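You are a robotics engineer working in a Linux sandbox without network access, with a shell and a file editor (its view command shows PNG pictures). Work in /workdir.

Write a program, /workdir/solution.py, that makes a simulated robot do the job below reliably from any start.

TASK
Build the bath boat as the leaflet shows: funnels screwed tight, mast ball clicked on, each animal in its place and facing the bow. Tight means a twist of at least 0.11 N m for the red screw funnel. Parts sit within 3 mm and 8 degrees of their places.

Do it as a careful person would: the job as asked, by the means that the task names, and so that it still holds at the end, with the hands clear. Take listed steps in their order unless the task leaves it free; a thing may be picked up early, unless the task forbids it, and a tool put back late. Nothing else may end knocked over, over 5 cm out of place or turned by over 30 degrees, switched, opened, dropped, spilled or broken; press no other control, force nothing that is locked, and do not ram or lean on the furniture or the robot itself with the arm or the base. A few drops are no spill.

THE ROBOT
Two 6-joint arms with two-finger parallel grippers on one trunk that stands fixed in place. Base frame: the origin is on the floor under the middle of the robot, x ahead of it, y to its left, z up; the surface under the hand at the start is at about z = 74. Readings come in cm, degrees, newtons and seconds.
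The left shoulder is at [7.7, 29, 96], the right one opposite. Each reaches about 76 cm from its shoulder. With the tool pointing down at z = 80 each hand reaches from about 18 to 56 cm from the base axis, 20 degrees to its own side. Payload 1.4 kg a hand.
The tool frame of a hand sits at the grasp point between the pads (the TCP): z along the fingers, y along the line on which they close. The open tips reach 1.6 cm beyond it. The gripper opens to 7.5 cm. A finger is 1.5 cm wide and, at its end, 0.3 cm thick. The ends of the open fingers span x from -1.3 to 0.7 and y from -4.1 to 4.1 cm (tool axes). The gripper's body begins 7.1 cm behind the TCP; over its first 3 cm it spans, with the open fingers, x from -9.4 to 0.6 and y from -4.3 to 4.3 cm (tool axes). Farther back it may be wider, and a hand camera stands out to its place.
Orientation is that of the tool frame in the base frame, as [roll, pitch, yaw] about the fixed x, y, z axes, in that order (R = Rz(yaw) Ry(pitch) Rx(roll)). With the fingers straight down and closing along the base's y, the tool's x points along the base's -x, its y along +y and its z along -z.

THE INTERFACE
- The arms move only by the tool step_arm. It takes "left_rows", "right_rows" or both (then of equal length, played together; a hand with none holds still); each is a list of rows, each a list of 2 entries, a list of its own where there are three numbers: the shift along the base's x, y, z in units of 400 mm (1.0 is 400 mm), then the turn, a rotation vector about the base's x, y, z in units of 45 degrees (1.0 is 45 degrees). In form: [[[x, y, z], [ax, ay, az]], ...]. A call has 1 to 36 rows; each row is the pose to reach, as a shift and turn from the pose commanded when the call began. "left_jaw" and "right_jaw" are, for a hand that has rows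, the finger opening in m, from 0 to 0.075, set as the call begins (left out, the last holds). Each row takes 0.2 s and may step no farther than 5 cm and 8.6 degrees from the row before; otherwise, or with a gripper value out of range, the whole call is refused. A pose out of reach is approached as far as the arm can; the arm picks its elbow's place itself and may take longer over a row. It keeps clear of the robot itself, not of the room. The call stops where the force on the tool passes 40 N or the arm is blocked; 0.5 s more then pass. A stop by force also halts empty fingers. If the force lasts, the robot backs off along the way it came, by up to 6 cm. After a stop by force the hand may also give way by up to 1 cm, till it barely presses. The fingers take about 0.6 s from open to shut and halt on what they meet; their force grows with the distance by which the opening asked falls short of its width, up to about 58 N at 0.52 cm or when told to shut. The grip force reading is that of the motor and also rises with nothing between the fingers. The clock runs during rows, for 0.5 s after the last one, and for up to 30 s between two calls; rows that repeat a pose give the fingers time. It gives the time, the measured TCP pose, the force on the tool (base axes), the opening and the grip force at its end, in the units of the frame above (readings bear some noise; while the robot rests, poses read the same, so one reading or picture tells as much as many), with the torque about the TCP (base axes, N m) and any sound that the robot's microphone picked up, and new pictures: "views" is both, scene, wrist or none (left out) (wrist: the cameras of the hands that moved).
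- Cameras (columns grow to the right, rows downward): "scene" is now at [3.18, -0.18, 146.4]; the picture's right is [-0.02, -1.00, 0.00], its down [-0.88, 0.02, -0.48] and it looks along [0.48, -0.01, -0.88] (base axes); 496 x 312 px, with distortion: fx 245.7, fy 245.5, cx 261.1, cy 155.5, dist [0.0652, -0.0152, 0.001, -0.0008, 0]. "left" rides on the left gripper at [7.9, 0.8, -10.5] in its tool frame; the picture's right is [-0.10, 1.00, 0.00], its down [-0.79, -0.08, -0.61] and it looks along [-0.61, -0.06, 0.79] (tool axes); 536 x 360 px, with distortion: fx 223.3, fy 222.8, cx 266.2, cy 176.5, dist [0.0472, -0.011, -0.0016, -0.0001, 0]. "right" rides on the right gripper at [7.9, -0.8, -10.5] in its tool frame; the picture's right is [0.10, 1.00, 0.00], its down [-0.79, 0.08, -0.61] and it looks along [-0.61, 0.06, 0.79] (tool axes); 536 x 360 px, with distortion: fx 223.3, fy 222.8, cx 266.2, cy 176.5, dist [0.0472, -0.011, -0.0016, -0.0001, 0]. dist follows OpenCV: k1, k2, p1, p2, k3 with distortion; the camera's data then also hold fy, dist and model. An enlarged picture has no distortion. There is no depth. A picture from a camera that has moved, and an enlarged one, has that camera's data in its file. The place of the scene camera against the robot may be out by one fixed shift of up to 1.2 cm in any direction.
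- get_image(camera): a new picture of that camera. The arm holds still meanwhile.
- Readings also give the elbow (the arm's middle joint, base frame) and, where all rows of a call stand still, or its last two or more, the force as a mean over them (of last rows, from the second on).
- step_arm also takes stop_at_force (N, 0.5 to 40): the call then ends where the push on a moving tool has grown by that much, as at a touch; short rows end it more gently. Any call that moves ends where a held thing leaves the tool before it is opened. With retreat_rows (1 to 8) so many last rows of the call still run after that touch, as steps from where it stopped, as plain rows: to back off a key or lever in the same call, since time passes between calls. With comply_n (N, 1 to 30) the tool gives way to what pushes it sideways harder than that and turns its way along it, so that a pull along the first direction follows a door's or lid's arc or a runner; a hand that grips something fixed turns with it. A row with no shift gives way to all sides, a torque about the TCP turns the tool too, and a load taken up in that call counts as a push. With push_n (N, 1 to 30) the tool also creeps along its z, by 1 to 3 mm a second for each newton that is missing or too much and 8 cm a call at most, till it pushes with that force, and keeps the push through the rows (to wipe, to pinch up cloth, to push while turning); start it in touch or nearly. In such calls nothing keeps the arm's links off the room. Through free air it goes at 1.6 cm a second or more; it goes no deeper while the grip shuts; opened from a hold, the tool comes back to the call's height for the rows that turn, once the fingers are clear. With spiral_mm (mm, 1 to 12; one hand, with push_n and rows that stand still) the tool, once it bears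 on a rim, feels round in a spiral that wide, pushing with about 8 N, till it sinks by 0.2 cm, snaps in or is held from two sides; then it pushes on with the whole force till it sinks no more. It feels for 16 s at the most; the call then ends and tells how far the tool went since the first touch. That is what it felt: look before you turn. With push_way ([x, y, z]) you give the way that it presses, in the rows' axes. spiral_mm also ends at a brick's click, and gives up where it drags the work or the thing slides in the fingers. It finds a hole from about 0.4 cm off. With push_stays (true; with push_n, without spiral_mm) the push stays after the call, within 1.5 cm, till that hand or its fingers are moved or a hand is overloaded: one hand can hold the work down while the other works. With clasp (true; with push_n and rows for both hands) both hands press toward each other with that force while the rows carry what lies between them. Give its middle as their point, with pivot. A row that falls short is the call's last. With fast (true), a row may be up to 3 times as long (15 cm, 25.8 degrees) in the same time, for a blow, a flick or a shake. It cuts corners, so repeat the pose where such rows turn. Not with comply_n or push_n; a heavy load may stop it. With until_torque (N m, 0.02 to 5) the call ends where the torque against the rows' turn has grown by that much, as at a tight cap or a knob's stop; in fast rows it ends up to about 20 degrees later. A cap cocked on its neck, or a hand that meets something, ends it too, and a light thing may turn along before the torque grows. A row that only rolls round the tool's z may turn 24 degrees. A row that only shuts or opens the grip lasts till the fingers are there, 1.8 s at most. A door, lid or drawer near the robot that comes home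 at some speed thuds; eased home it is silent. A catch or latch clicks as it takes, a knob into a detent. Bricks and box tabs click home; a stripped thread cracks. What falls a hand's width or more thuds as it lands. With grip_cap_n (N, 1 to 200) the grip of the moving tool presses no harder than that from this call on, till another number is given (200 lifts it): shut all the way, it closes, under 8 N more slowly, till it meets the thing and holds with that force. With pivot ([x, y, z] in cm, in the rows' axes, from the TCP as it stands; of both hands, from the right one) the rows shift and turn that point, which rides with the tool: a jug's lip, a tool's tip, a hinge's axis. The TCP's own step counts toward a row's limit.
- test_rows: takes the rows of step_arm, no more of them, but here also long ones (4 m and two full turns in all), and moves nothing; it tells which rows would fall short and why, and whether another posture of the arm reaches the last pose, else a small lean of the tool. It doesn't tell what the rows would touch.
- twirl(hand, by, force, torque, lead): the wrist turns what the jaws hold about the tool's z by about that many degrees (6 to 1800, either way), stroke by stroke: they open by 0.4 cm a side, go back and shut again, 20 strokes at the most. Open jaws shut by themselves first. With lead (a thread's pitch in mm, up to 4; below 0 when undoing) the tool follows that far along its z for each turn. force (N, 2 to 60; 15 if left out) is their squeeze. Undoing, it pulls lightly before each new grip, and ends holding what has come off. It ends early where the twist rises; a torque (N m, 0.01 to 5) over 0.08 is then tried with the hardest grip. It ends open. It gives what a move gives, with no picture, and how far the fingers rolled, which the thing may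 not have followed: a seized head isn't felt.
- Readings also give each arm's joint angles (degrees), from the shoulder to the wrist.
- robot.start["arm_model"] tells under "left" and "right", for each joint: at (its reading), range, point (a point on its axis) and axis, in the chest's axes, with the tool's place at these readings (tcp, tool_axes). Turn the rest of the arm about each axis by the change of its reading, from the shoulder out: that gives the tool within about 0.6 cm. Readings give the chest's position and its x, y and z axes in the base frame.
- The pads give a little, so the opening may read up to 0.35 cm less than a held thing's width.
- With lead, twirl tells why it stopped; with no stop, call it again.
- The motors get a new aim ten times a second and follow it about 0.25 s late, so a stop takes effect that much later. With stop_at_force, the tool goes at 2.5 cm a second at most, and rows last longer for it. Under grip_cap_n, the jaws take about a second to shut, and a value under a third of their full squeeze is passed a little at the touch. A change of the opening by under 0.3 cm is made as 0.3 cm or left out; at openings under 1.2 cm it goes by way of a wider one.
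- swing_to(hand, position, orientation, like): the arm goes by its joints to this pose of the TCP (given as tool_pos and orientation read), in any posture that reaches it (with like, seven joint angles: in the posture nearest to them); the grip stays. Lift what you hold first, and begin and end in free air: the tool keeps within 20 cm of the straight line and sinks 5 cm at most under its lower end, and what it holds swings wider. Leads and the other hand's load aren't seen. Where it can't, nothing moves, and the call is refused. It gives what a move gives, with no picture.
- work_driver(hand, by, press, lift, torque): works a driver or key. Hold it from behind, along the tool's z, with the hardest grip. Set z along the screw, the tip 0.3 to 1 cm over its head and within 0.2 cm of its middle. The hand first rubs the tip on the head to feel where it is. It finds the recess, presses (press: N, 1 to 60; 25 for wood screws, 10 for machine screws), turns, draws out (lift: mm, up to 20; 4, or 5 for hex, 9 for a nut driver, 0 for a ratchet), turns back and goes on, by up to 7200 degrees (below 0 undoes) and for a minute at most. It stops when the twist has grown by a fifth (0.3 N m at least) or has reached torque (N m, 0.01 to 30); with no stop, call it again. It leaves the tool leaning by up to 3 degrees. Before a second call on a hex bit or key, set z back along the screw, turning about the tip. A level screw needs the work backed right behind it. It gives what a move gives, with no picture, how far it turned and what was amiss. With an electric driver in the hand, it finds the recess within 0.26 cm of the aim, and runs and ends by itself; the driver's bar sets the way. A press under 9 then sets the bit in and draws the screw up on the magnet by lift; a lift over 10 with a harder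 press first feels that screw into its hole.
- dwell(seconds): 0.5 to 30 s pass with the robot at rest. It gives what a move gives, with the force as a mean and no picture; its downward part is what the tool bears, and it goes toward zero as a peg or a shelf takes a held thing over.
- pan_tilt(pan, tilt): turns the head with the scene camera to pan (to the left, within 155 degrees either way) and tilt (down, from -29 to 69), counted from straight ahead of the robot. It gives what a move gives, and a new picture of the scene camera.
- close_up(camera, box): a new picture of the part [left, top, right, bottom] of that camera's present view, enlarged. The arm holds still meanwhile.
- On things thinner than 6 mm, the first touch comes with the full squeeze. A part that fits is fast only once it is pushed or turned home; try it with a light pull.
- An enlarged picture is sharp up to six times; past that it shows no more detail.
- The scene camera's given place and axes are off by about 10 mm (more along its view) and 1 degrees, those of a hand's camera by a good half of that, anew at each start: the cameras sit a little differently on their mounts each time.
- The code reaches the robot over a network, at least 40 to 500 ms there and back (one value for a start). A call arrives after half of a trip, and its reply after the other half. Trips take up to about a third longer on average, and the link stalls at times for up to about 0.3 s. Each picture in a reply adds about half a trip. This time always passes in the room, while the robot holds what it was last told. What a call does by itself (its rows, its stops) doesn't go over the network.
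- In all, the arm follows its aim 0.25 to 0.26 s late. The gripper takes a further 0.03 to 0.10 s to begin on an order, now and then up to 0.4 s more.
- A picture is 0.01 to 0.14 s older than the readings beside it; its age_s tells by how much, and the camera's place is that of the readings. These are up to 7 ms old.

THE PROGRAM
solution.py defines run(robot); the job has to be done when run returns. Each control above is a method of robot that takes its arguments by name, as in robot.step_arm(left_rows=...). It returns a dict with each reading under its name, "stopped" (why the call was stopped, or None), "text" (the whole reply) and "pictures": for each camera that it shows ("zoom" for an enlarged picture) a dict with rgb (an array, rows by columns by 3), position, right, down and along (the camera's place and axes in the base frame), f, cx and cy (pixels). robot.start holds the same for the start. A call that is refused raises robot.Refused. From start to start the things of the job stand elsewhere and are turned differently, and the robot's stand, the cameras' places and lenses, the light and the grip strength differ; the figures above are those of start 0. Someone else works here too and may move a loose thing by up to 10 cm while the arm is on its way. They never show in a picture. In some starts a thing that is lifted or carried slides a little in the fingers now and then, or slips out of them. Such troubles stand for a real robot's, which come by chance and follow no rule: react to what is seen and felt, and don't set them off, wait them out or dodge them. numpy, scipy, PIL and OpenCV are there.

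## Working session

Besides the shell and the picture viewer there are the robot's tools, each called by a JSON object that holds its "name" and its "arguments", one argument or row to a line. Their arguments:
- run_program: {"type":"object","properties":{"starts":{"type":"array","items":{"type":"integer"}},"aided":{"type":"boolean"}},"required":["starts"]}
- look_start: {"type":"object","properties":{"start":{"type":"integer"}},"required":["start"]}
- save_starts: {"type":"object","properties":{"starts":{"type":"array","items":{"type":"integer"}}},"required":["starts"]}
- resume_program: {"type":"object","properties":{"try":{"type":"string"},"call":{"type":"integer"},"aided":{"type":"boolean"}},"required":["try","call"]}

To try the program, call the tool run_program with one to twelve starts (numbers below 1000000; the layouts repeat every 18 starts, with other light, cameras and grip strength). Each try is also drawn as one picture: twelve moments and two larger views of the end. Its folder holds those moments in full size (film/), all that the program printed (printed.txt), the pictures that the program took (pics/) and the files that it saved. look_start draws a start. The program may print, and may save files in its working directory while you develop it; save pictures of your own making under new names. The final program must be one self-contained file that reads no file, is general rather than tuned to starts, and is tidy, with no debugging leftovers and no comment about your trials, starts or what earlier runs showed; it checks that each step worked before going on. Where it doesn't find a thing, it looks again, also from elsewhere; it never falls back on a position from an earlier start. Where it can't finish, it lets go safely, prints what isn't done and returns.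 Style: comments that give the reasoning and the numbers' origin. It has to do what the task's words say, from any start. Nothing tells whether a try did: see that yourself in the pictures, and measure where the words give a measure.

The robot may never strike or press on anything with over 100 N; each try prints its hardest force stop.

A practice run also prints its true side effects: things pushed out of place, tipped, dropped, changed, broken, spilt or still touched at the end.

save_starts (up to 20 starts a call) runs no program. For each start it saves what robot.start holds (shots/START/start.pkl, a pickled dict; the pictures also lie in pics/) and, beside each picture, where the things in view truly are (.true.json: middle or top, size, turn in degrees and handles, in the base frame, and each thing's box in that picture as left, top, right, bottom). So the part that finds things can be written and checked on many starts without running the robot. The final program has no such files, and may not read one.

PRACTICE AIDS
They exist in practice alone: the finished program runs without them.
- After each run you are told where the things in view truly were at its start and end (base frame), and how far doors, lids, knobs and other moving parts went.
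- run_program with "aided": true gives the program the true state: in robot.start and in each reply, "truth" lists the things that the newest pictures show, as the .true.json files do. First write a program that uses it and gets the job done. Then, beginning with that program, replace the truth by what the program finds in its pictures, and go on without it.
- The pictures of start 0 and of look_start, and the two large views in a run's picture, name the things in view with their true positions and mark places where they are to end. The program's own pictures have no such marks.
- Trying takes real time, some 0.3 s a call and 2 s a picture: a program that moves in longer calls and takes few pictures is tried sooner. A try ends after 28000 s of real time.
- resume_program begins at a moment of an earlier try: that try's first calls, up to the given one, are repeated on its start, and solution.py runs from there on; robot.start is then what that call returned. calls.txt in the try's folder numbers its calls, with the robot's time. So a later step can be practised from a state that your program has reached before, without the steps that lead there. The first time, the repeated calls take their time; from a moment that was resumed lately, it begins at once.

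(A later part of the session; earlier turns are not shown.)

```bash
cd /workdir && cat src/35_parts.py && cat src/45_arm.py
```

```text
# --------------------------------------------------------------------------
# What the planner knows of each kind of part
# --------------------------------------------------------------------------

# The hand's tilts against a part's own axis; the outermost are for parts that have fallen over.
TILTS = (-120, -90, -60, -30, -22, -12, 0, 10, 20, 30, 38, 45, 50, 54, 58, 62, 90, 120)
ROUND = 15   # a round part is tried in steps of this many degrees


def grips(at, width, yaws, depths, cost=0.0, leans=(0,), askew=0):
    """Rows of (the hand's pose in the part's axes before it shuts, and after, width, cost). The
    point at lies between the pads, depth (cm) from the fingertips; deeper grips
    hold better. At yaw 0 the fingers close along the part's y; a lean turns the hand about the
    part's x. A part with flat sides may be taken askew by some degrees: it squares up."""
    rows = []
    for yaw, tilt, depth, lean, skew in itertools.product(yaws, TILTS, depths, leans, {0, askew, -askew}):
        hand = pose(R=about('x', lean)) @ hand_pose((0, 0, 0), yaw, tilt) @ pose((0.1, 0, depth - 1.6))
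        slant = math.radians(abs(skew))
        rows.append((upright(*at, skew) @ hand, pose(at) @ hand, width / math.cos(slant) + 1.5 * math.tan(slant),
                     cost + (lean / 35) ** 2 + 0.6 * (max(depths) - depth) + 8 * slant))
    return rows


def cylinder(radius, bottom, top, x=0.0, y=0.0):
    return x, y, bottom, top, radius, radius, radius


def fallen_poses(shape, symmetry):
    """The ways in which a part may lie: its centre of gravity is lower there than in all poses
    nearby. That centre is only guessed, so two heights are tried."""
    points = np.unique(shape.vertices.round(2), axis=0)
    corners = shape.vertices[shape.triangles]
    volumes = np.linalg.det(corners)
    centre = volumes @ corners.sum(1) / (4 * volumes.sum())
    rolls = [0] if symmetry == ROUND else range(0, symmetry, 5)
    options = np.array([about('y', tip) @ about('z', roll) for tip in range(0, 181, 3) for roll in rolls])
    ups, found = options[:, 2], []
    bottoms = (ups @ points.T).min(1)
    for shift in (-0.2, 0.2):
        heights = ups @ (centre + (0, 0, shift)) - bottoms
        for k in np.argsort(heights):
            if (ups[k, 2] < 0.8 and all(ups[k] @ T[2, :3] < 0.9 for T in found)
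                    and heights[k] <= heights[ups @ ups[k] > 0.985].min() + 1e-3):
                found.append(pose((*-(options[k] @ centre)[:2], -bottoms[k]), options[k]))
    return found


class Kind:
    """blocks: upright boxes (x, y, bottom, top, half length, half width, corner radius) that
    enclose the part. symmetry: the smallest turn about z that leaves it as it is."""

    def __init__(self, shape, blocks, symmetry, holds, squeeze=25, topples=False):
        self.squeeze, self.rests = squeeze, fallen_poses(shape, symmetry) if topples else []
        self.shape, self.blocks, self.symmetry = shape, np.array(blocks, np.float32), symmetry
        self.approaches, self.grips, self.widths, self.costs = [np.array(column) for column in zip(*holds)]
        self.turns = np.array([upright(0, 0, 0, yaw) for yaw in range(0, 360, symmetry)])
        low, high = shape.vertices.min(0), shape.vertices.max(0)
        self.middle, self.height = (low + high) / 2, high[2]
        self.radius = np.linalg.norm(shape.vertices - self.middle, axis=1).max()
        # What a first search goes by: its colours, the height of its bulk and its half width.
        self.paints = [paint for paint in np.unique(shape.face_paint) if paint != PAINT['black']
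                       and (paint != PAINT['white'] or np.all(shape.face_paint == paint))]
        self.grey = all(length(PAINT_FEATURES[paint, 1:]) < 0.1 for paint in self.paints)
        self.bulk = 0.7 if self.height > 4 * (high - low)[1] else min(self.height / 2, 2.5)
        self.girth = (high - low)[:2].min() / 2
        # Points along its edges and across a wide underside stand for it where distances are checked.
        points = np.linspace(*shape.vertices[shape.edges.T], 13).reshape(-1, 3)
        cells = np.round(points / (0.7 + self.radius / 12)).astype(int)
        self.points = np.vstack([points[np.unique(cells, axis=0, return_index=True)[1]]] + [
            (x + u, y + v, bottom) for x, y, bottom, _, long, wide, _ in blocks
            for u in np.arange(2.3 - long, long - 1.5, 2.3) for v in np.arange(2.3 - wide, wide - 1.5, 2.3)])


def all_kinds():
    around = range(0, 360, 15)
    kinds = {
        'hull': Kind(hull_shape(),
                     [(-3, 0, 0, 0.4, 11, 5, 0), (-13.8, 0, 0, 4.5, 0.25, 6, 0), (10.3, 0, 0, 4.5, 3.5, 3.9, 3.2)]
                     + [cylinder(0.5, 0, 12.3, x) for x in POSTS]
                     + [block for y in (1, -1) for block in
                        [(-5.5, 5.5 * y, 0, 4.5, 8.5, 0.55, 0), (5.2, 5 * y, 0, 4.5, 2.4, 0.8, 0),
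                         (-16.25, 3.3 * y, 1.6, 4.5, 2.25, 0.6, 0)]], 360,
                     grips((POSTS[1], 0, 9), 1.0, around, (1.8,))
                     + grips((POSTS[0], 0, 9), 1.0, (75, 90, 105, 255, 270, 285), (1.8,), 3)
                     + grips((12.3, 0, 3.9), 3.2, (0, 180), (0.6,), 8), 200),
        'deck': Kind(deck_shape(),
                     [(-5.5, 0, 0, 1.46, 8.5, 6, 0), (4, 0, 0, 1.46, 8, 5.7, 4.5), (11, 0, 0, 1.46, 3, 2.6, 2.4)]
                     + [(-5.5, 5.6 * y, 1.46, 2.8, 8, 0.23, 0) for y in (1, -1)], 360,
                     # By either rail, abreast of its centre of gravity.
                     [row for y in (5.6, -5.6) for row in grips((-1.8, y, 2.25), 0.45, (0, 180), (0.6,))], 200),
        'wheel': Kind(wheel_shape(),
                      [(0, 0, 0, 4.2, 1.3, 2.5, 0), (0, 0, 1.9, 2.3, 2.4, 2.5, 0), (0, 0, 1.7, 2.5, 0.4, 4.3, 0)], 180,
                      grips((0, 0, 3.7), 5, (0,), (0.7,), askew=20) + grips((0, 0, 2.1), 4.8, (90,), (0.6,), 3)),
        'ballast': Kind(ballast_shape(), [(0, 0, 0, 1.6, 2.5, 1.1, 0)], 180,
                        grips((0, 0, 1.3), 2.2, (0,), (0.55,), askew=25) + grips((0, 0, 1.3), 5, (90,), (0.55,), 1), topples=True),
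        'cabin': Kind(cabin_shape(), [(0, 0, 0, 4, 4.4, 2.6, 0.5)], 180,
                      grips((0, 0, 2.6), 5.2, (0,), (0.8, 1.4), askew=22)),
        'roof': Kind(roof_shape(), [(0, 0, 0, 1, 4.8, 2.9, 0.8)], 180,
                     grips((0, 0, 0.6), 5.8, (0,), (0.3, 0.45), askew=16)),
        'funnel': Kind(funnel_shape(), [cylinder(1.2, 0, 3.6)], ROUND,
                       grips((0, 0, 2.2), 2.4, (0,), (0.8, 1.4)), topples=True),
        'mast': Kind(mast_shape(), [cylinder(1.4, 0, 1.5), cylinder(0.5, 0, 8.4), cylinder(0.33, 0, 12.7)], ROUND,
                     grips((0, 0, 7.4), 1.0, (0,), (1.2,)) + grips((0, 0, 4), 1.0, (0,), (0.6,), 2), topples=True),
        'buoy': Kind(buoy_shape(), [cylinder(1.88, 0, 1.2)], ROUND, grips((0, 0, 0.6), 3.75, (0,), (0.3, 0.45))),
        'pennant': Kind(pennant_shape(), [cylinder(1.1, 0, 0.5), cylinder(0.75, 0, 3), (-2.2, 0, 1.2, 3, 1.6, 0.1, 0)],
                        360, grips((0, 0, 2.1), 1.5, [y for y in around if abs(wrapped(y, 180)) <= 30], (0.7, 1.3))
                        + grips((0, 0, 2.1), 1.5, [y for y in around if abs(wrapped(y, 180)) <= 30], (0.4,), 2), topples=True),
        'ball': Kind(ball_shape(), [cylinder(1.07, 0, 1.95)], ROUND, grips((0, 0, 0.9), 2.15, (0,), (0.45, 0.65)))}
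    for animal in SOCKETS:
        neck = 6.0 if animal == 'giraffe' else 3.8
        kinds[animal + ' body'] = Kind(
            body_shape(animal), [cylinder(1.4, 0, 3.2), cylinder(0.9, 0, neck), cylinder(0.5, 0, neck + 1)], 90,
            grips((0, 0, 2.3), 2.8, range(0, 90, 15), (0.5, 0.8))
            + grips((0, 0, neck + 0.55), 0.85, (0,), (0.3,), 4, askew=30), topples=True)
        # The fingers keep off the muzzle; the lion is held by the rim of its mane.
        if animal == 'lion':
            holds = grips((-0.3, 0, 1.7), 3.45, (-15, 0, 15, 165, 180, 195), (0.9, 1.3), 0, (-24, -12, 0, 12, 24))
        else:
            holds = grips((0, 0, 1.3), 2.8, [y for y in around if abs(wrapped(y, 180)) <= 45], (0.6, 0.9))
        kinds[animal + ' head'] = Kind(
            head_shape(animal), [cylinder(1.4, 0, 2.6), (1.6, 0, 0.3, 1.7, 0.8, 0.55, 0), (-0.2, 0, 2, 3.5, 0.5, 1.1, 0)],
            360, holds + grips((0.3, 0, 1.3), 3.7, around, (0.6,), 6), topples=True)
    return kinds
# --------------------------------------------------------------------------
# One arm: where its hand truly is, and how to move it against its friction
# --------------------------------------------------------------------------

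class Trouble(Exception):
    """A move didn't go as planned; the step it belongs to looks again and starts over."""


class Stopped(Trouble):
    """The robot ended a call early."""


class Arm:
    # A sliding joint trails its command by this much (measured in slow back-and-forth moves).
    BAND = np.radians([0.3, 0.58, 0.4, 0.48, 0.53, 0.45])
    # Ways to back up with shoulder, elbow and wrist so that each turns far enough to slide.
    BACKINGS = np.radians(list(itertools.product(np.arange(-3, -0.9, 0.1), np.arange(-3, -0.5, 0.15),
                                                 np.arange(0.8, 5, 0.15))))
    # The joints' stiffness in N m per rad, from how far they give under a push.
    STIFFNESS = np.array([80.0, 80, 80, 10, 10, 10])
    USUAL_GRAVITY = np.array([0, 8, 5.5, 0.2, 0, 0])
    # What calibration finds: six joint offsets, the sag of shoulder and elbow per N m, and the
    # shift (cm) and tilt of the arm's foot. Their usual values, and how far they may be off.
    USUAL_ERRORS = np.radians([0] * 6 + [0.05, 0.05] + [0] * 5)
    ERROR_SPREAD = np.concatenate([np.radians([0.5, 0.5, 0.5, 3, 3, 3, 0.03, 0.04]), (1.2, 0.5, 0.4), (0.01, 0.01)])

    def __init__(self, robot, side):
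        start = robot.start
        self.robot, self.side, self.sign = robot, side, 1 if side == 'left' else -1
        self.linkage = Linkage(start['arm_model'][side], np.array(start['chest position']))
        self.errors = self.USUAL_ERRORS.copy()
        self.drift = np.zeros(6)      # what the last look added to the hand's pose, good nearby
        self.drift_at = np.zeros(3)
        self.bias = np.zeros(6)       # added to commands: shift in base axes, turn in tool axes
        self.free_bias = np.zeros(6)  # the same without a load
        self.hand = Frame(np.eye(4), shape=hand_shape())
        self.fingers = [Frame(np.eye(4), self.hand, shape=finger_shape(s)) for s in (1, -1)]
        self.forearm = Frame(np.eye(4), shape=Shape().prism(circle(4.5, n=8), -3, 28, 'any'))
        self.fumbles = 0              # how often the held part has failed to find its place
        self.held = self.load_doubt = self.load_support = self.load_width = self.taken_at = None
        self.take_readings(start)
        self.aim, self.target = self.linkage.forward(self.q), self.q.copy()
        self.nominal_mount = inverse(self.aim) @ camera_pose(start['pictures'][side])
        self.camera = Frame(self.nominal_mount, self.hand)

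    # ---- the hand's true pose ----

    def error_terms(self, q):
        """How the offsets and the sag tell on the six joints."""
        load = self.linkage.gravity(q) - self.USUAL_GRAVITY
        return np.column_stack([np.eye(6), np.diag(load)[:, 1:3]])

    def footing(self):
        base = self.linkage.base
        return pose(base + self.errors[8:11], rotation((*self.errors[11:], 0))) @ pose(-base)

    def modelled(self, q):
        return self.footing() @ self.linkage.forward(q + self.error_terms(q) @ self.errors[:8])

    def jacobian(self, q, point=None):
        """The linkage's, for the true arm and a true point."""
        return self.linkage.jacobian(q + self.errors[:6], point if point is None else point - self.errors[8:11])

    def error_jacobian(self, q, point):
        """How each calibrated error moves a point that rides with the hand."""
        tilts = np.vstack([np.cross(np.eye(3)[:2], point - self.linkage.base).T, np.eye(3)[:, :2]])
        return np.column_stack([self.jacobian(q, point) @ self.error_terms(q), np.eye(6)[:, :3], tilts])

    def posture(self, T):
        """Joint readings at which the hand truly is at T."""
        near = length(T[:3, 3] - self.drift_at) < 14
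        q = self.linkage.backward(inverse(self.footing()) @ (nudged(T, -self.drift) if near else T))
        return q - self.error_terms(q) @ self.errors[:8]

    def postures(self, poses):
        """The same for many poses, without the small terms."""
        return self.linkage.backward(inverse(self.footing()) @ poses) - self.errors[:6]

    def take_readings(self, reply):
        roll, pitch, yaw = reply[self.side + '_orientation']
        self.q = self.linkage.backward(
            pose(reply[self.side + '_tool_pos'], about('z', yaw) @ about('y', pitch) @ about('x', roll)))
        self.opening = reply[self.side + '_grip_width']
        self.twist = reply[self.side + '_wrist_torque'][2]
        self.force = np.array(reply[self.side + '_force'])
        self.update_frames()

    def update_frames(self):
        T = self.modelled(self.q)
        if length(T[:3, 3] - self.drift_at) > 14:
            self.drift = np.zeros(6)
        self.hand.local = nudged(T, self.drift)
        for finger, side in zip(self.fingers, (1, -1)):
            finger.local = pose((0, side * self.opening / 2, 0))
        _, elbow, wrist, _ = self.linkage.joints(self.q)
        self.forearm.local = pose(elbow, turns(2, self.q[0]) @ turns(1, self.q[1] + self.q[2]))

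    def keep_drift(self):
        """Remember where a fit has put the hand."""
        drift = difference(self.hand.local, self.modelled(self.q))
        if length(drift - self.drift) > 1e-6:
            self.drift, self.drift_at = drift, self.hand.local[:3, 3].copy()

    # ---- motion ----

    def send(self, commands, **options):
        """Play joint commands, one a row."""
        poses = [self.aim]
        for T in self.linkage.forward(np.array(commands)):
            q = self.linkage.backward(pose(T[:3, 3] + self.bias[:3], T[:3, :3] @ rotation(self.bias[3:])))
            T = self.linkage.forward(np.clip(q, Linkage.LOW - 0.05, Linkage.HIGH + 0.05))
            last, d = poses[-1], difference(T, poses[-1])
            n = int(max(length(d[:3]) / 4.8, math.degrees(length(d[3:])) / 8.3)) + 1   # a row's limits
            poses += [between(last, T, (k + 1) / n) for k in range(n)]
        poses = poses[1:]
        while poses:
            moves = [difference(T, self.aim) for T in poses[:36]]
            moves = list(itertools.takewhile(lambda d: length(d[3:]) < 2.8, moves))
            rows = [[list(d[:3] / 40), list(np.degrees(d[3:]) / 45)] for d in moves]
            reply = self.robot.step_arm(**{self.side + '_rows': rows}, **options)
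            self.aim, poses = poses[len(rows) - 1], poses[len(rows):]
            self.take_readings(reply)
            if reply['stopped'] or any('out of reach' in key for key in reply):
                self.resume_from_readings()
                raise Stopped(f"the {self.side} arm stopped short ({reply['stopped'] or 'out of reach'})")
        return reply

    def resume_from_readings(self):
        """After a stop the robot's own aim is about where the arm stands."""
        self.aim = self.linkage.forward(self.q)
        self.settle()

    def bearing(self, force):
        """What the joints' commands need on top for the TCP to bear straight down with that
        force (N). Simply aiming below the work would also push it sideways."""
        return -force / 100 * self.jacobian(self.q)[2] / self.STIFFNESS

    def follow(self, postures, force=0.0, **options):
        """Go through postures, each joint led by its friction band while it has to move."""
        postures = np.array(postures)
        steps = np.diff(np.vstack([self.target, postures]), axis=0)
        moving = np.abs(steps).sum(0) > math.radians(0.2)
        reply = self.send(postures + np.sign(steps) * moving * self.BAND + self.bearing(force), **options)
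        self.target = postures[-1]
        return reply

    def travel(self, corners, pace=3.0, **options):
        """Go by the joints through these postures, easing in and out, at pace cm a row at most."""
        corners = np.array([self.target] + list(corners))
        places = self.linkage.forward(corners)[:, :3, 3]
        spans = np.maximum(np.linalg.norm(np.diff(places, axis=0), axis=1) / pace,
                           np.degrees(np.abs(np.diff(corners, axis=0))).max(1) / (2 * pace)) + 1e-6
        marks = np.concatenate([[0], np.cumsum(spans)])
        t = np.arange(1, int(marks[-1]) + 5)
        speed = np.minimum(1, np.minimum(t, t[::-1]) / 4)
        at = np.cumsum(speed) / speed.sum() * marks[-1]
        self.follow(np.column_stack([np.interp(at, marks, column) for column in corners.T]), **options)

    def slide(self, T, pace=0.6, **options):
        """A straight line to the true pose T, at pace cm a row."""
        A, B = self.linkage.forward(self.target), self.linkage.forward(self.posture(T))
        d = difference(B, A)
        n = int(max(length(d[:3]), math.degrees(length(d[3:])) / 4) / pace) + 2
        self.follow([self.linkage.backward(between(A, B, (k + 1) / n)) for k in range(n)], **options)

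    def stroke(self, T, rise=1.2, free=True, tip=None):
        """Arrive exactly. From rest the joints break loose by half a degree at a time, but a
        short brisk stroke in which every joint slides ends within about 0.4 mm each time. So
        the hand backs up by rise and comes down again, while azimuth and wrist move against
        each other so that the tip keeps to its line. In free air the miss is learnt."""
        q = self.posture(T)
        J = turns(2, -q[0]) @ self.jacobian(q, tip)[:3]   # outward, sideways and upward
        out, _, up = J[:, 1:4] @ self.BACKINGS.T
        back = np.radians([0.45, 0, 0, 0, 0, 1])
        back[1:4] = self.BACKINGS[np.argmin((out / 0.05) ** 2 + ((up - rise) / 0.15) ** 2
                                            + (self.BACKINGS.sum(1) / 0.03) ** 2)]
        back[4] = np.clip(-(J[1] @ back) / J[1, 4], -0.03, 0.03)
        lead = np.sign(back) * self.BAND
        top = q + back
        self.send([(self.target + top) / 2 + lead, top + lead, top + lead]
                  + [q + back * share - lead for share in (0.8, 0.6, 0.4, 0.2, 0)])
        self.target = q
        miss = difference(self.linkage.forward(q), self.linkage.forward(self.q))
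        trace('stroke', self, miss, np.degrees(self.q - q).round(1), np.degrees(back).round(1))
        if free:
            gain = np.where(np.abs(miss) > [0.15] * 3 + [0.01] * 3, 0.9, 0.5)
            miss = np.clip(miss * gain, -1.5, 1.5)
            self.bias += np.concatenate([miss[:3], miss[3:] @ self.hand.T[:3, :3]])
        return length(miss[:3])

    def bear(self, forces):
        """Bears down where the hand stands, with one force a row."""
        return self.send([self.target + self.bearing(force) for force in forces])

    def settle(self):
        """Take the place where the arm stands as its target, so that it no longer presses."""
        self.target = self.q.copy()

    def set_jaws(self, opening, rows=4, **options):
        """Open or shut (cm) without moving; the joints' commands go to the middle of their bands."""
        options[self.side + '_jaw'] = float(np.clip(opening, 0, 7.5)) / 100
        return self.send([self.target] * rows, **options)
```

```bash
cd /workdir && cat src/dev.py && cat tools/sum.sh tools/show.sh && cat src/10_geom.py
```

```text
# ---- development hooks (not part of the final program) ----
import sys, os, pickle, json, time
sys.path.insert(0,'/workdir/tools')
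np.set_printoptions(precision=2,suppress=True,linewidth=200)
DEV=json.load(open('/workdir/dev.json')) if os.path.exists('/workdir/dev.json') else {}
class Counted:
    def __init__(s,robot): s.robot=robot; s.start=robot.start; s.n=0; s.last=robot.start; s.t=0
    def __getattr__(s,name):
        if name.startswith('__'): raise AttributeError(name)
        f=getattr(s.robot,name)
        if not callable(f) or isinstance(f,type): return f
        def call(**k):
            r=f(**k); s.n+=1; s.t=r.get('t',s.t)
            if 'left_tool_pos' in r: s.last=r
            text=r.get('text','')
            for line in text.split('\n'):
                if any(w in line.lower() for w in('sound','heard','click','thud','crack','reach')): log('  REPLY',line[:200])
            if r.get('stopped'): log('  STOPPED',r['stopped'])
            return r
        return call
ROBOT=[None]; LOG=[None]
def log(*a): print('%4d %4.0f'%(ROBOT[0].n,ROBOT[0].t),*a,file=LOG[0],flush=True)
def overlay(fit,name):
    ims=[]
    for pic in dict.fromkeys(o.picture for o in fit.outlines):
        im=(255*(np.clip(pic.rgb,0,255)/255)**.7).astype(np.uint8)
        for o in fit.outlines:
            if o.picture is not pic: continue
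            px=pic.project(apply(o.thing.T,o.points)); ok=(abs(o.residuals()[0])<2.5*o.tolerance())&(o.weight>.2)
            for (u,v),k in zip(px+.5,ok): u,v=int(u),int(v); im[max(v-1,0):max(v+1,0),max(u-1,0):max(u+1,0)]=(0,255,0) if k else (255,0,255)
        ims.append(np.pad(im,((0,max(0,360-im.shape[0])),(0,0),(0,0))))
    os.makedirs('fits',exist_ok=True)
    if ims: cv2.imwrite('fits/%04d_%s.jpg'%(ROBOT[0].n,name.replace(' ','_')),np.hstack(ims)[...,::-1],[1,92])
def P(T): return '%s y%.1f l%.1f'%(T[:3,3],yaw_of(T),lean_of(T))
def D(d): return '%s %s'%(d[:3],np.degrees(d[3:]).round(1))
def trace(what,*a):
    if what=='survey':
        c,parts,plan=a; log('survey',[(n,T[:2,3].round(1)) for m,n,T,_ in c if len(c)<6 and m>.3],'; '.join('%s %.2f'%(p.name,m) for p in parts for m,n,T,_ in c if T is p.local and m<.7),'MISSING',[p.name for p in parts if not p.known])
    elif what=='mount': arm,fit,m,s=a; log('mount',arm.side,D(difference(m.local,arm.nominal_mount)),'%.2f'%s); overlay(fit,'mount%.2f'%s)
    elif what=='landmark': arm,fit,l,s,c=a; s<.6 and c>100 and (log('landmark',arm.side,l.name,'%.2f %d'%(s,c)),overlay(fit,l.name))
    elif what=='attempt': overlay(a[3],'attempt%.2f'%a[1]) if a[1]<.65 else 0; a[1]<.65 and log(what,a[0].name,'%.2f'%a[1],D(a[2]))
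    elif what=='boat': a[0]<.65 and (log('boat %.2f %d'%a[:2]),overlay(a[2],'boat'))
    elif what=='stroke': pass
    elif what=='share': (a[1]<.6*a[2] or a[1]<.3) and log('share',a[0].name,'%.2f was %.2f'%a[1:])
    elif what=='adjust': a[0].misses=a[1]
    elif what=='head': b,fit,T=a; log('adjust',np.array(b.misses).round(1),*[x.errors*([57.3]*8+[1]*3+[57.3]*2) for x in b.arms]); log('head',D(difference(b.head.frame.T,T)),'%.2f %.2f'%(fit.support(b.deck)[0],fit.support(b.hull)[0])); overlay(fit,'head'); check(b)
    else:
        out=[]
        for x in a:
            if isinstance(x,Fit): overlay(x,what)
            elif isinstance(x,Part): out.append(x.name)
            elif isinstance(x,Arm): out.append(x.side)
            elif isinstance(x,np.ndarray) and x.shape==(4,4): out.append(P(x))
            elif isinstance(x,np.ndarray) and x.shape==(6,) and abs(x[3:]).max()<.6 and not (x==x.round(1)).all(): out.append(D(x))
            elif isinstance(x,(float,np.floating)): out.append('%.2f'%x)
            else: out.append(str(x))
        log(what,*out)
def check(b):
    n=int(os.getcwd().split('start')[-1].split('_')[0])
    if n>17: return
    NAMES={'blue boat hull':'hull','steel ballast bar':'ballast','red paddle wheel':'wheel','cream boat deck':'deck','white boat cabin':'cabin','green cabin roof':'roof','brown boat mast':'mast','striped lifebuoy':'buoy','yellow pennant':'pennant','red screw funnel':'funnel','red mast ball':'ball'}
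    OFFS={'hull':-2.25,'pennant':-1.35,'fox head':.5,'giraffe head':.4,'lion head':.15}; out=[]
    for t in json.load(open(f'/workdir/shots/{n}/pics/000_scene.true.json'))['things']:
        k=NAMES.get(t['name'],t['name']); T=upright(*t['centre'][:2],74,t['yaw'])@pose((-OFFS.get(k,0),0,0))
        e=sorted([p.T[:2,3]-T[:2,3] for p in b.parts if p.name==k and p.known],key=length)
        if e: out.append('%s %s'%(k,(e[0]*10).round().astype(int)))
    log('check mm',' '.join(out))
def state(B,step=0):
    fr=lambda f:None if f is None else ('part',B.parts.index(f)) if f in B.parts else ('hand',[a.hand for a in B.arms].index(f))
    st=dict(step=step,n=ROBOT[0].n,start=B.start0,head=B.head_data,headT=B.head.frame.local,
      observer=B.observer and B.arms.index(B.observer),B={k:v for k,v in B.__dict__.items() if isinstance(v,(np.ndarray,float,int,np.floating)) or k=='first_seen'},
      arms=[{**{k:v for k,v in a.__dict__.items() if isinstance(v,(np.ndarray,float,np.floating,bool))},'camera':a.camera.local,'held':fr(a.held)} for a in B.arms],
      parts=[{**{k:v for k,v in p.__dict__.items() if k not in('kind','shape','parent')},'parent':fr(p.parent)} for p in B.parts])
    return st
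def checkpoint(B,step): pickle.dump(state(B,step),open('ck%02d.pkl'%step,'wb')); log('CHECKPOINT',step,'call',ROBOT[0].n)
SNAPS=[]
def snapped(name):
    f=getattr(Builder,name)
    def g(B,*a,**k):
        if SNAPS is not None and hasattr(B,'head_data'):
            st=state(B); st.pop('start'); st.pop('head'); st['what']=name; st['kw']=k
            st['args']=[('arm',B.arms.index(x)) if isinstance(x,Arm) else ('part',B.parts.index(x)) if isinstance(x,Part) else ('seat',None if x.support is None else B.parts.index(x.support),x.local,x.entry,x.point,x.fall) if isinstance(x,Seat) else ('val',x) for x in a]
            with open('snaps.pkl','ab') as out: pickle.dump(st,out)
        return f(B,*a,**k)
    setattr(Builder,name,g)
if 'OFFLINE' not in os.environ:
    for _n in('refind','measure','confirm','check_load','check_table','check_boat','locate'): snapped(_n)
def restore(robot):
    r=robot.robot
    if r.start['t']<0.5:
        B=Builder(robot); B.start0=dict(r.start); orig=robot.robot.pan_tilt
        class Tap:
            def __getattr__(s,n):
                if n!='pan_tilt': return getattr(r,n)
                def f(**k): x=orig(**k); B.head_data=x['pictures']['scene']; return x
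                return f
        robot.robot=Tap(); return B,0
    st=pickle.load(open('/workdir/'+DEV['resume'],'rb')); robot.start=st['start']; robot.n=st['n']; B=Builder(robot); B.start0=st['start']; B.head_data=st['head']
    fr=lambda f:None if f is None else B.parts[f[1]] if f[0]=='part' else B.arms[f[1]].hand
    B.__dict__.update(st['B']); B.head=Eye(robot,'scene',Frame(st['headT']),st['head'])
    for a,s in zip(B.arms,st['arms']): a.camera.local=s.pop('camera'); a.held=fr(s.pop('held')); a.__dict__.update(s); a.update_frames()
    for p,s in zip(B.parts,st['parts']): p.parent=fr(s.pop('parent')); p.__dict__.update(s)
    return B,st['step']
_run=run
def run(robot):
    ROBOT[0]=Counted(robot); LOG[0]=open('log.txt','w'); t=time.time()
    try: _run(ROBOT[0])
    except Exception:
        import traceback; log(traceback.format_exc()); print(traceback.format_exc().strip().split("\n")[-1][:150])
    log('end, real %.0f s'%(time.time()-t))
#!/bin/bash
# sum.sh RUN : one-line-per-step summary of all starts of a run
for d in /workdir/runs/$1_*; do echo "## $d"; python - $d <<'P'
import sys,re
L=open(sys.argv[1]+'/log.txt').read().split('\n'); out=[]; cur=None
for l in L:
    w=l.split()
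    if '=====' in l: cur=[' '.join(w[4:]),0,0,[]]; out.append(cur)
    elif cur is None: continue
    elif len(w)>2 and w[2]=='try': cur[1]+=1
    elif len(w)>2 and w[2]=='stopover': cur[2]+=1
    elif 'TROUBLE' in l or 'FAILED' in l and 0 or 'Error' in l or 'REPLY' in l: cur[3].append('@'+w[0]+' '+' '.join(w[3:] if 'Error' not in l else w)[:90])
print('; '.join('%s%s%s%s'%(n,' t%d'%t if t>1 else '',' s%d'%s if s else '',' '+str(e) if e else '') for n,t,s,e in out if t>1 or s or e), '| last:',out[-1][0] if out else '',L[-2] if len(L)>1 else '')
P
done
#!/bin/bash
# show.sh RUNDIR [grep -v pattern] [tail]
grep -v "^ \+File\|^    \|^$\|Traceback" /workdir/runs/$1*/log.txt | grep -v "${2:-zzzz}" | cut -c1-190 | tail -${3:-60}
import copy
import itertools
import math

import cv2
import numpy as np
from scipy.linalg import block_diag

cv2.setNumThreads(1)

TABLE = 74.0   # height of the table top in the base frame (cm)


# --------------------------------------------------------------------------
# Poses: 4 x 4 matrices in cm. Angles given as numbers are degrees.
# --------------------------------------------------------------------------

def rotation(vector):
    return cv2.Rodrigues(np.asarray(vector, float))[0]


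def rotation_vector(R):
    v = 0.5 * np.array([R[2, 1] - R[1, 2], R[0, 2] - R[2, 0], R[1, 0] - R[0, 1]])
    sine, cosine = math.sqrt(v @ v), 0.5 * (R[0, 0] + R[1, 1] + R[2, 2] - 1)
    if cosine < -0.99:
        return cv2.Rodrigues(np.ascontiguousarray(R))[0].ravel()
    return v * (math.atan2(sine, cosine) / sine if sine > 1e-9 else 1.0)


def about(axis, degrees):
    return rotation(np.eye(3)['xyz'.index(axis)] * math.radians(degrees))


def pose(p=(0, 0, 0), R=None):
    T = np.eye(4)
    T[:3, 3] = p
    if R is not None:
        T[:3, :3] = R
    return T


def upright(x, y, z, yaw=0.0):
    return pose((x, y, z), about('z', yaw))


def inverse(T):
    return pose(-T[:3, :3].T @ T[:3, 3], T[:3, :3].T)


def apply(T, points):
    return np.asarray(points, float) @ T[:3, :3].T + T[:3, 3]


def shifted(T, d):
    return pose(T[:3, 3] + d, T[:3, :3])


def raised(T, dz):
    return shifted(T, (0, 0, dz))


def difference(A, B):
    """Shift (cm) and turn (rad) that take pose B to pose A, in their common axes."""
    return np.concatenate([A[:3, 3] - B[:3, 3], rotation_vector(A[:3, :3] @ B[:3, :3].T)])


def nudged(T, d):
    return pose(T[:3, 3] + d[:3], rotation(d[3:]) @ T[:3, :3])


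def between(A, B, share):
    return nudged(A, difference(B, A) * share)


def yaw_of(T):
    return math.degrees(math.atan2(T[1, 0], T[0, 0]))


def lean_of(T):
    return math.degrees(math.acos(min(1.0, max(-1.0, T[2, 2]))))


def slant_of(hands):
    """Degrees by which the fingers are off straight down, for an array of poses."""
    return np.degrees(np.arccos(np.clip(-hands[..., 2, 2], -1, 1)))


def wrapped(degrees, period=360.0):
    return (degrees + period / 2) % period - period / 2


def length(v):
    return float(np.linalg.norm(v))


def unit(v):
    return v / np.maximum(np.linalg.norm(v, axis=-1, keepdims=True), 1e-12)


def hand_pose(p, yaw=0.0, tilt=0.0):
    """Fingers down, closing level. At yaw 0 the camera is on the robot's side; a positive
    tilt swings the fingertips away from the camera, which adds reach."""
    return pose(p, about('z', yaw) @ about('y', -tilt) @ np.diag([-1.0, 1.0, -1.0]))
```

```bash
cd /workdir && for r in 025 026 027; do tools/sum.sh $r | cut -c1-700; done; cat src/40_vision.py | sed -n 1,400p | grep -n "^def \|^class \|    def "
```

```text
## /workdir/runs/025_start19
deck ['@160 the right arm stopped short (stopped in row 7 (right hand): the held thing left the tool; ']; roof ['@226 something has been moved']; mast ['@262 something has been moved']; ball t4 s1 ['@373 the left arm stopped short (stopped in row 3 (left hand): the arm was blocked; the command', '@376 something has been moved', '@422 heard: snap']; lion body t3 s1 ["@512 the lion body isn't seated"]; lion head s1; fox head t3 | last: fox head  694  969 end, real 904 s
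## /workdir/runs/025_start23
cabin ["@205 the cabin isn't in the fingers"]; pennant t2; ball ['@372 heard: snap', "@381 the ball isn't seated", "@396 the ball isn't in the fingers", "@405 the ball isn't to be seen", "@409 the ball isn't to be seen"]; giraffe body t2 s1; giraffe head s1; lion head ['@588 the fingers missed the lion head', "@595 the lion head isn't where it was", '@602 the lion head is out of reach', '@604 the lion head is out of reach'] | last: fox head  633 1055 end, real 895 s
## /workdir/runs/025_start24
hull s1 ['@111 the right arm stopped short (stopped in row 5 (right hand): the held thing left the tool; ', '@133 the hull is out of reach']; roof t5; ball ['@389 heard: snap']; lion body ["@457 the lion body isn't where it was put", "@464 the lion body isn't to be seen", "@468 the lion body isn't to be seen", "@472 the lion body isn't to be seen"]; fox body s1; fox head s1 | last: fox head  610  885 end, real 800 s
## /workdir/runs/025_start26
deck t2; ball t3 ['@330 heard: snap']; lion body t5 s1; fox body t3 ["@470 the fox body isn't seated"]; lion head s1 | last: fox head  614  910 end, real 840 s
## /workdir/runs/025_start28
pennant s1; ball s2 ['@332 the left arm has no clear way', '@379 heard: snap']; lion body s1 ["@469 the lion body isn't where it was put", "@476 the lion body isn't to be seen", "@480 the lion body isn't to be seen", "@484 the lion body isn't to be seen"] | last: fox head  572  910 end, real 796 s
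## /workdir/runs/025_start32
cabin ['@179 something has been moved']; mast t4; ball ['@352 heard: snap']; lion body t2; lion head s1; fox head t2 s1 | last: fox head  596 1006 end, real 900 s
## /workdir/runs/026_start23
ballast t8 ["@254 the ballast doesn't go down"]; cabin s1 ["@338 the cabin isn't in the fingers"]; buoy ['@538 the left arm has no clear way', '@544 the left arm has no clear way', '@550 the left arm has no clear way', '@556 the left arm has no clear way', '@562 the left arm has no clear way']; ball ['@670 heard: snap']; giraffe body s1; lion body t19 s3 ['@809 the lion body has shifted too far in the fingers', "@852 the lion body doesn't keep still", "@925 the lion body doesn't go down", "@1008 the lion body doesn't find its place", "@1067 the lion body doesn't go down", "@1111 the lion body doesn't go down"] | last: lion body 1111 1879 end, real 1845 s
## /workdir/runs/026_start24
hull s1 ['@113 the hull is out of reach']; ballast t4 s2; roof t2; buoy ['@494 the left arm has no clear way']; ball t6 ['@670 heard: snap']; lion body t5 s1; fox body s4; lion head s1; fox head t5 s2 ["@1118 the fox head isn't in the fingers", '@1162 the fox head has shifted too far in the fingers', "@1218 the fox head isn't in the fingers", "@1257 the fox head isn't in the fingers", "@1315 the fox head isn't in the fingers"] | last: fox head 1365 2058 end, real 1923 s
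## /workdir/runs/027_start19
ballast t3 s1; deck ['@296 right hand out of reach, approached as far as the arm can: row 1 (row 1: the arm would mee', '@296 the right arm stopped short (out of reach)', '@299 something has been moved']; roof ['@396 right hand out of reach, approached as far as the arm can: row 22 (row 22: the arm would m', '@396 the right arm stopped short (out of reach)']; mast ['@815 left hand out of reach, approached as far as the arm can: row 34 (row 34: the arm would me', '@815 the left arm stopped short (out of reach)', '@816 left hand out of reach, approached as far as the arm can: row 1 (row 1: the arm would meet', '@816 the left arm stopped short (out of reach)', '@817 left hand out of reach, appr
## /workdir/runs/027_start20
 | last: setup   35    9 end, real 40 s
## /workdir/runs/027_start21
wheel t2 ['@147 something has been moved']; ballast t6 s1; deck ['@309 left hand out of reach, approached as far as the arm can: row 14 (row 14: the arm would me', '@309 the left arm stopped short (out of reach)', '@310 right hand out of reach, approached as far as the arm can: row 1 (row 1: the arm would mee', '@310 the right arm stopped short (out of reach)', '@311 right hand out of reach, approached as far as the arm can: row 1 (row 1: the arm would mee', '@311 the right arm stopped short (out of reach)', '@312 right hand out of reach, approached as far as the arm can: row 1 (row 1: the arm would mee', '@312 the right arm stopped short (out of reach)', '@313 right hand out of reach, appro
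## /workdir/runs/027_start22
hull ["@101 the deck isn't where it was", "@153 the deck isn't where it was put"]; ballast t27 s1 ["@369 the ballast doesn't find its place", "@453 the ballast doesn't find its place"]; deck ["@533 the boat isn't where it was", '@535 the left arm has no clear way', '@536 the left arm has no clear way', '@537 the left arm has no clear way', '@537 the left arm has no clear way', '@537 the left arm has no clear way'] | last: deck  537  660 end, real 814 s
## /workdir/runs/027_start23
ballast t8; funnel s1; ball s1 ['@1004 the ball has shifted too far in the fingers', '@1057 heard: snap']; giraffe body s1; lion body t12 ["@1245 the lion body isn't where it was put", "@1309 the lion body isn't to be seen", "@1405 the lion body isn't to be seen", "@1485 the lion body isn't to be seen", "@1574 the lion body isn't to be seen", '@1593 the lion body is out of reach']; giraffe head s1 ['@1681 left hand out of reach, approached as far as the arm can: row 34 (row 34: the arm would me', '@1681 the left arm stopped short (out of reach)', '@1682 left hand out of reach, approached as far as the arm can: row 3 (row 3: the arm would meet', '@1682 the left arm stopped short (out of reach
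## /workdir/runs/027_start24
hull s1; ballast t4; buoy t2 ["@902 the buoy isn't seated"]; ball ['@1040 heard: snap']; lion body s1; fox body s1; lion head s1; fox head s1 | last: fox head 1403 2292 end, real 2648 s
## /workdir/runs/027_start25
ballast t3 ["@227 the ballast isn't seated"]; funnel s1; buoy ["@907 the buoy isn't where it was", '@914 the buoy is out of reach', '@916 the buoy is out of reach', '@918 the buoy is out of reach', '@920 the buoy is out of reach', '@922 the buoy is out of reach']; pennant s1; ball s1 ['@1020 left hand out of reach, approached as far as the arm can: row 1 (row 1: joint 4 at its end', '@1020 the left arm stopped short (out of reach)', '@1021 left hand out of reach, approached as far as the arm can: row 1 (row 1: joint 4 at its end', '@1021 the left arm stopped short (out of reach)', '@1022 left hand out of reach, approached as far as the arm can: row 1 (row 1: joint 4 at its end', '@1022 the l
## /workdir/runs/027_start27
ballast t3; cabin t2; roof t3; funnel s1; funnel s1; buoy s1 ["@920 the buoy doesn't keep still"]; pennant t3; ball s1 ['@1072 the right arm stopped short (stopped in row 3 (right hand): the held thing left the tool; ', '@1115 heard: snap']; fox body t15 ["@1297 the fox body doesn't find its place"]; giraffe head s1; lion head s1 ["@1411 the lion head isn't where it was"] | last: fox head 1526 2780 end, real 3055 s
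5:def spread(shift=0.0, turn=0.0):
11:def about_point(doubt, lever):
18:class Frame:
21:    def __init__(self, local, parent=None, shape=None):
25:    def T(self):
28:    def lineage(self):
32:def colour_features(rgb):
42:def paint_match(features, paint):
55:class Picture:
58:    def __init__(self, data, frame, balance):
72:    def pixels(self, points):
76:    def project(self, points):
79:    def on_plane(self, pixel, z):
85:    def colours(self, pixels):
91:def camera_pose(data):
96:def colour_balance(rgb):
103:def cast(picture, things, pixels):
132:def nearest_paint(count, index, depth, paint):
139:class Outline:
142:    def __init__(self, picture, thing, scenery, most=260):
190:    def search(self, distance):
227:    def residuals(self):
236:    def tolerance(self):
241:class Fit:
244:    def __init__(self, doubts, views, reaches, most=260):
262:    def undo(self):
266:    def equations(self, outline, width):
282:    def prior_equations(self):
290:    def _step(self, share):
303:    def doubt(self, frame):
307:    def support(self, thing):
319:def seek(picture, thing, others, radius, yaws=(0,), grain=0.12):
```

```bash
cd /workdir && cat tools/ed.py && sed -n 136,380p src/40_vision.py && grep -n "def ball_shape" -A14 src/25_shapes.py
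```

```text
def sub(f,a,b):
    f='/workdir/src/'+f; s=open(f).read(); assert s.count(a)>=1,(f,a); open(f,'w').write(s.replace(a,b))
def cut(f,a,b,new):
    f='/workdir/src/'+f; s=open(f).read(); i=s.index(a); k=s.index(b,i) if b else len(s); open(f,'w').write(s[:i]+new+s[k:])
    return result


class Outline:
    """Points on the visible edges of one thing in one picture, and where they were found."""

    def __init__(self, picture, thing, scenery, most=260):
        self.picture, self.thing = picture, thing
        shape, T = thing.shape, inverse(picture.frame.T) @ thing.T
        ends = apply(T, shape.vertices)[shape.edges]
        facing = np.einsum('efk,ek->ef', shape.normals @ T[:3, :3].T, unit(ends[:, 0]))
        front = facing < 0
        crease = shape.sharp & (facing.max(1) < -0.12)
        border = (front[:, 0] != front[:, 1]) | (shape.sharp & front.any(1) & (facing.min(1) < -0.12) & ~crease
                                                 & (np.ptp(facing, axis=1) > 1e-6))
        P = picture.pixels(ends)
        chosen = np.flatnonzero((crease | border) & (ends[:, :, 2].min(1) > 1)
                                & (P.max(1) > 0).all(1) & (P.min(1) < picture.size).all(1))
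        spans = np.linalg.norm(P[chosen, 1] - P[chosen, 0], axis=1)
        total = np.concatenate([[0], np.cumsum(spans)])
        stations = np.arange(1.5, total[-1], max(3.0, total[-1] / (8 * most)))
        k = np.searchsorted(total, stations) - 1
        edge, share = chosen[k], (stations - total[k]) / spans[k]
        points = ends[edge, 0] + share[:, None] * (ends[edge, 1] - ends[edge, 0])
        pixels = picture.pixels(points)
        keep = np.flatnonzero((pixels > 4).all(1) & (pixels < picture.size - 5).all(1))
        keep = keep[np.linspace(0, len(keep) - 1, min(len(keep), 2 * most)).astype(int)]
        edge, share, points, pixels = edge[keep], share[keep], points[keep], pixels[keep]
        way = unit(P[edge, 1] - P[edge, 0])
        # The normal points from the better-seen face (inside) to what lies beyond the edge.
        first = facing[edge, 0] <= facing[edge, 1]
        normal = np.column_stack([-way[:, 1], way[:, 0]]) * np.where(first, 1, -1)[:, None]
        inside = shape.paints[edge, np.where(first, 0, 1)]
        outside = shape.paints[edge, np.where(first, 1, 0)]
        n = len(edge)
        hidden = np.zeros(n, bool)
        if n:
            probes = np.vstack([pixels + 0.3 * normal, pixels + 2.5 * normal, pixels - 2.5 * normal])
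            i, z, paint, owner = cast(picture, scenery, probes)
            own = owner == scenery.index(thing)
            margin = np.where(own, 0.06, 0.1) + np.where(i < n, 1.5, 9) * z / picture.f
            hidden[i[(z < points[i % n, 2] - margin) & ((i < n) | ~own)] % n] = True
            beyond = (i >= n) & (i < 2 * n)
            outside = np.where(crease[edge], outside, nearest_paint(n, i[beyond] - n, z[beyond], paint[beyond]))
        keep = ~hidden & (inside != PAINT['any'])
        self.edge, self.share, self.normal = edge[keep], share[keep], normal[keep]
        self.inside, self.outside = inside[keep], outside[keep]
        self.points = apply(inverse(T), points[keep])
        self.faint, self.border = self.inside == self.outside, ~crease[self.edge]
        self.round = ~shape.sharp[self.edge]
        self.found, self.weight = pixels[keep], np.zeros(keep.sum())
        self.scale = picture.f / np.median(points[keep, 2]) if keep.any() else 1.0   # pixels a cm
        self.reach = 3

    def search(self, distance):
        """Look that far (cm) along each normal for the step that best suits the paints on its two sides."""
        reach = self.reach = int(np.clip(distance * self.scale, 3, 36))
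        pixels = self.picture.project(apply(self.thing.T, self.points))
        t = np.arange(-reach - 3, reach + 4, dtype=float)
        line = pixels[:, None] + t[None, :, None] * self.normal[:, None]
        beside = self.normal[:, None, ::-1] * (1, -1)
        rgb = sum(self.picture.colours(line + k * beside) for k in (-1, 0, 1)) / 3
        features = colour_features(rgb)
        step = features[:, 2:-4] - features[:, 4:-2]
        size = np.linalg.norm(step, axis=2)
        expected = (PAINT_FEATURES[self.inside] - PAINT_FEATURES[self.outside]) * (0.5, 1, 1)
        agreement = np.einsum('ntk,nk->nt', step, unit(expected))
        striped = (self.inside == PAINT['stripes']) | (self.outside == PAINT['stripes'])
        agreement[striped] = np.maximum(agreement[striped], 0.5 * size[striped])
        score = np.maximum(agreement, 0) + 0.15 * size
        # Between faces of one paint only the shading differs; grain alone makes steps of 0.02.
        score = np.where(self.faint[:, None], size ** 2 / (size ** 2 + 0.04 ** 2), score / (score + 0.1))
        # Steel takes on the colours around it, and so does the rim of a glossy, round part.
        deeper = colour_features(self.picture.colours(line[:, 3:-3] - 0.25 * self.scale * self.normal[:, None]))
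        mirror = np.where((self.inside == PAINT['steel'])[:, None], 0.7,
                          0.4 * self.round[:, None] * paint_match(deeper, self.inside[:, None]))
        score *= 0.08 + np.maximum(paint_match(features[:, :-6], self.inside[:, None]), mirror)
        score *= 0.35 + 0.65 * paint_match(features[:, 6:], self.outside[:, None])
        score *= np.exp(-0.5 * (t[3:-3] / (1.2 * reach)) ** 2)
        # The edge itself is at the nearest peak of the plain gradient: chroma would bias it.
        gradient = np.linalg.norm(rgb[:, 2:] - rgb[:, :-2], axis=2)
        rows = np.arange(len(pixels))
        best = score.argmax(1)
        quality = score[rows, best]
        k = best + 1 + np.stack([gradient[rows, best + j] for j in (1, 2, 3)]).argmax(0)
        a, b, c = gradient[rows, k - 1], gradient[rows, k], gradient[rows, k + 1]
        offset = t[k + 1] + np.clip(0.5 * (a - c) / np.minimum(a - 2 * b + c, -1e-6), -0.6, 0.6)
        self.found = pixels + offset[:, None] * self.normal
        self.weight = np.clip((quality - 0.12) / 0.35, 0, 1) * ((b >= a) & (b >= c))
        self.weight *= np.where(self.faint, 0.5 if distance < 0.35 or reach <= 5 else 0.1, 1.0)

    def residuals(self):
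        """Pixels from each point to its edge, the points, and how a shift of them tells on it."""
        world = apply(self.thing.T, self.points)
        C = self.picture.frame.T
        X = apply(inverse(C), world)
        r = np.sum((self.found - self.picture.pixels(X)) * self.normal, 1)
        slope = np.column_stack([self.normal, -np.sum(self.normal * X[:, :2], 1) / X[:, 2]])
        return r, world, slope * (self.picture.f / X[:, 2:]) @ C[:3, :3].T

    def tolerance(self):
        """Pixels by which a true edge may be off: noise, and 0.15 mm of error in the shape."""
        return math.hypot(0.45, 0.015 * self.scale)


class Fit:
    """Moves frames till the things' edges lie on those of the pictures."""

    def __init__(self, doubts, views, reaches, most=260):
        """doubts: the frames that may move, each with its covariance in its parent's axes.
        views: rows of (pictures, things, other things that may hide them).
        reaches: how far (cm) edges are looked for in each round."""
        pairs = [(picture, thing, list(dict.fromkeys([*things, *others])))
                 for pictures, things, others in views for picture in pictures for thing in things]
        self.doubts, self.free = doubts, list(doubts)
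        self.prior = [frame.local for frame in self.free]
        for reach in reaches:
            self.outlines = [Outline(*pair, most) for pair in pairs]
            self.outlines = [outline for outline in self.outlines if len(outline.points) > 3]
            pairs = [pair for pair in pairs if any(pair[:2] == (o.picture, o.thing) for o in self.outlines)]
            for repeat in range(2):
                for outline in self.outlines:
                    outline.search(reach)
                for share in (1.0, 0.5, 0.3)[repeat:]:
                    self._step(share)

    def undo(self):
        for frame, prior in zip(self.free, self.prior):
            frame.local = prior

    def equations(self, outline, width):
        r, world, slope = outline.residuals()
        sigma = outline.tolerance()
        weight = outline.weight / (1 + (r / max(width * 0.6, 1.3 * sigma)) ** 2) ** 2
        # Errors along an outline are shared, so it counts as 40 independent points at most.
        weight *= min(1.0, 40 / len(r)) / sigma ** 2
        J = np.zeros((len(r), 6 * len(self.free)))
        of_thing, of_camera = outline.thing.lineage(), outline.picture.frame.lineage()
        for n, frame in enumerate(self.free):
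            sign = (frame in of_thing) - (frame in of_camera)
            if sign:
                axes = np.eye(3) if frame.parent is None else frame.parent.T[:3, :3]
                J[:, 6 * n:6 * n + 3] = sign * slope @ axes
                J[:, 6 * n + 3:6 * n + 6] = sign * np.cross(world - frame.T[:3, 3], slope) @ axes
        return J, r, weight

    def prior_equations(self):
        H, g = np.zeros((6 * len(self.free),) * 2), np.zeros(6 * len(self.free))
        for n, (frame, prior) in enumerate(zip(self.free, self.prior)):
            block = slice(6 * n, 6 * n + 6)
            H[block, block] = np.linalg.inv(self.doubts[frame])
            g[block] = H[block, block] @ difference(prior, frame.local)
        return H, g

    def _step(self, share):
        H, g = self.prior_equations()
        for outline in self.outlines:
            J, r, weight = self.equations(outline, share * outline.reach)
            # Blur or the model may make a whole outline too wide: that much is not read as depth.
            rim = weight * outline.border
            wider = J.T @ rim / (rim.sum() + (0.7 * outline.tolerance()) ** -2)
            H += J.T @ (J * weight[:, None]) - np.outer(wider, J.T @ rim)
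            g += J.T @ (r * weight) - wider * (rim @ r)
        self.information = H
        for frame, d in zip(self.free, np.linalg.solve(H, g).reshape(-1, 6)):
            frame.local = nudged(frame.local, d)

    def doubt(self, frame):
        n = 6 * self.free.index(frame)
        return np.linalg.inv(self.information)[n:n + 6, n:n + 6]

    def support(self, thing):
        """The share of the thing's clear edges that were found in place, and their number."""
        good = count = 0.0
        for outline in self.outlines:
            if outline.thing is thing:
                worth = np.where(outline.faint, 0.15, 1.0)
                close = np.abs(outline.residuals()[0]) < 2.5 * outline.tolerance()
                good += np.sum(worth * (close & (outline.weight > 0.2)))
                count += worth.sum()
        return good / max(count, 8.0), count


def seek(picture, thing, others, radius, yaws=(0,), grain=0.12):
    """Coarse search: slides the thing's outline over the picture, within radius (cm) of where
    it is thought to be and turned by each of the yaws. Gives (score, pose), the best first."""
    start = thing.local.copy()
    middle = thing.shape.vertices.mean(0)
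    pivot = apply(start, (0, 0, middle[2]))
    distance = length(apply(thing.T, middle) - picture.frame.T[:3, 3])
    step = max(1.0, grain * picture.f / distance)
    small = cv2.resize(picture.rgb, None, fx=1 / step, fy=1 / step, interpolation=cv2.INTER_AREA)
    n = int(radius * picture.f / distance / step) + 1
    features = np.pad(colour_features(small), ((n + 3, n + 3), (n + 3, n + 3), (0, 0)), mode='edge')
    matches, results = {}, []
    scenery = [thing] + [other for other in others if other is not thing]
    penalty = 1 - 0.1 * np.add.outer(*[np.linspace(-1, 1, 2 * n + 1, dtype=np.float32) ** 2] * 2)
    for yaw in yaws:
        thing.local = upright(*pivot, yaw) @ pose(-pivot) @ start
        outline = Outline(picture, thing, scenery, 45)
        clear = np.flatnonzero(~outline.faint)
        if len(clear) < 8:
            continue
        total = np.zeros((2 * n + 1, 2 * n + 1), np.float32)
        for k in clear:
            inside, outside = outline.inside[k], outline.outside[k]
            if (inside, outside) not in matches:
                way = unit((PAINT_FEATURES[inside] - PAINT_FEATURES[outside]) * (0.5, 1, 1))
                matches[inside, outside] = (paint_match(features, inside).astype(np.float32),
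                                            (features @ way).astype(np.float32))
            match, contrast = matches[inside, outside]
            a, b = [np.s_[y:y + 2 * n + 1, x:x + 2 * n + 1] for x, y in
                    (np.rint((outline.found[k] + 0.5) / step + 2.5 + s * outline.normal[k]).astype(int)
                     for s in (-1.2, 1.2))]
            rise = np.maximum(contrast[a] - contrast[b], 0)
            total += match[a] * rise / (rise + 0.1)
        total *= penalty / len(clear)
        y, x = np.unravel_index(total.argmax(), total.shape)
        here = apply(thing.T, middle)
        there = picture.on_plane(picture.project(here) + step * np.array([x - n, y - n]), here[2])
        results.append((float(total[y, x]), shifted(thing.T, there - here)))
    thing.local = start
    return sorted(results, key=lambda result: -result[0])


105:def ball_shape():
106-    radius, middle = 1.07, 0.89
107-    a = np.linspace(math.acos(middle / radius), np.pi, 14)
108-    return Shape().lathe(np.column_stack([radius * np.sin(a), middle - radius * np.cos(a)]), 'red', creases=False)
109-
110-
111-def mast_shape():
112-    foot, step, shaft, shoulder, top = 1.40, 1.52, 0.49, 8.46, 0.32
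113-    return Shape().lathe([(foot, 0), (foot, step), (shaft, step), (shaft, shoulder), (top, shoulder),
114-                          (top, 12.40), (0.16, 12.7)], 'brown')
115-
116-
117-def buoy_shape():
118-    a = np.arange(16) * np.pi / 8
119-    return Shape().ring(list(np.column_stack([1.25 + 0.63 * np.sin(a), 0.59 * (1 - np.cos(a))])), 'stripes',
```

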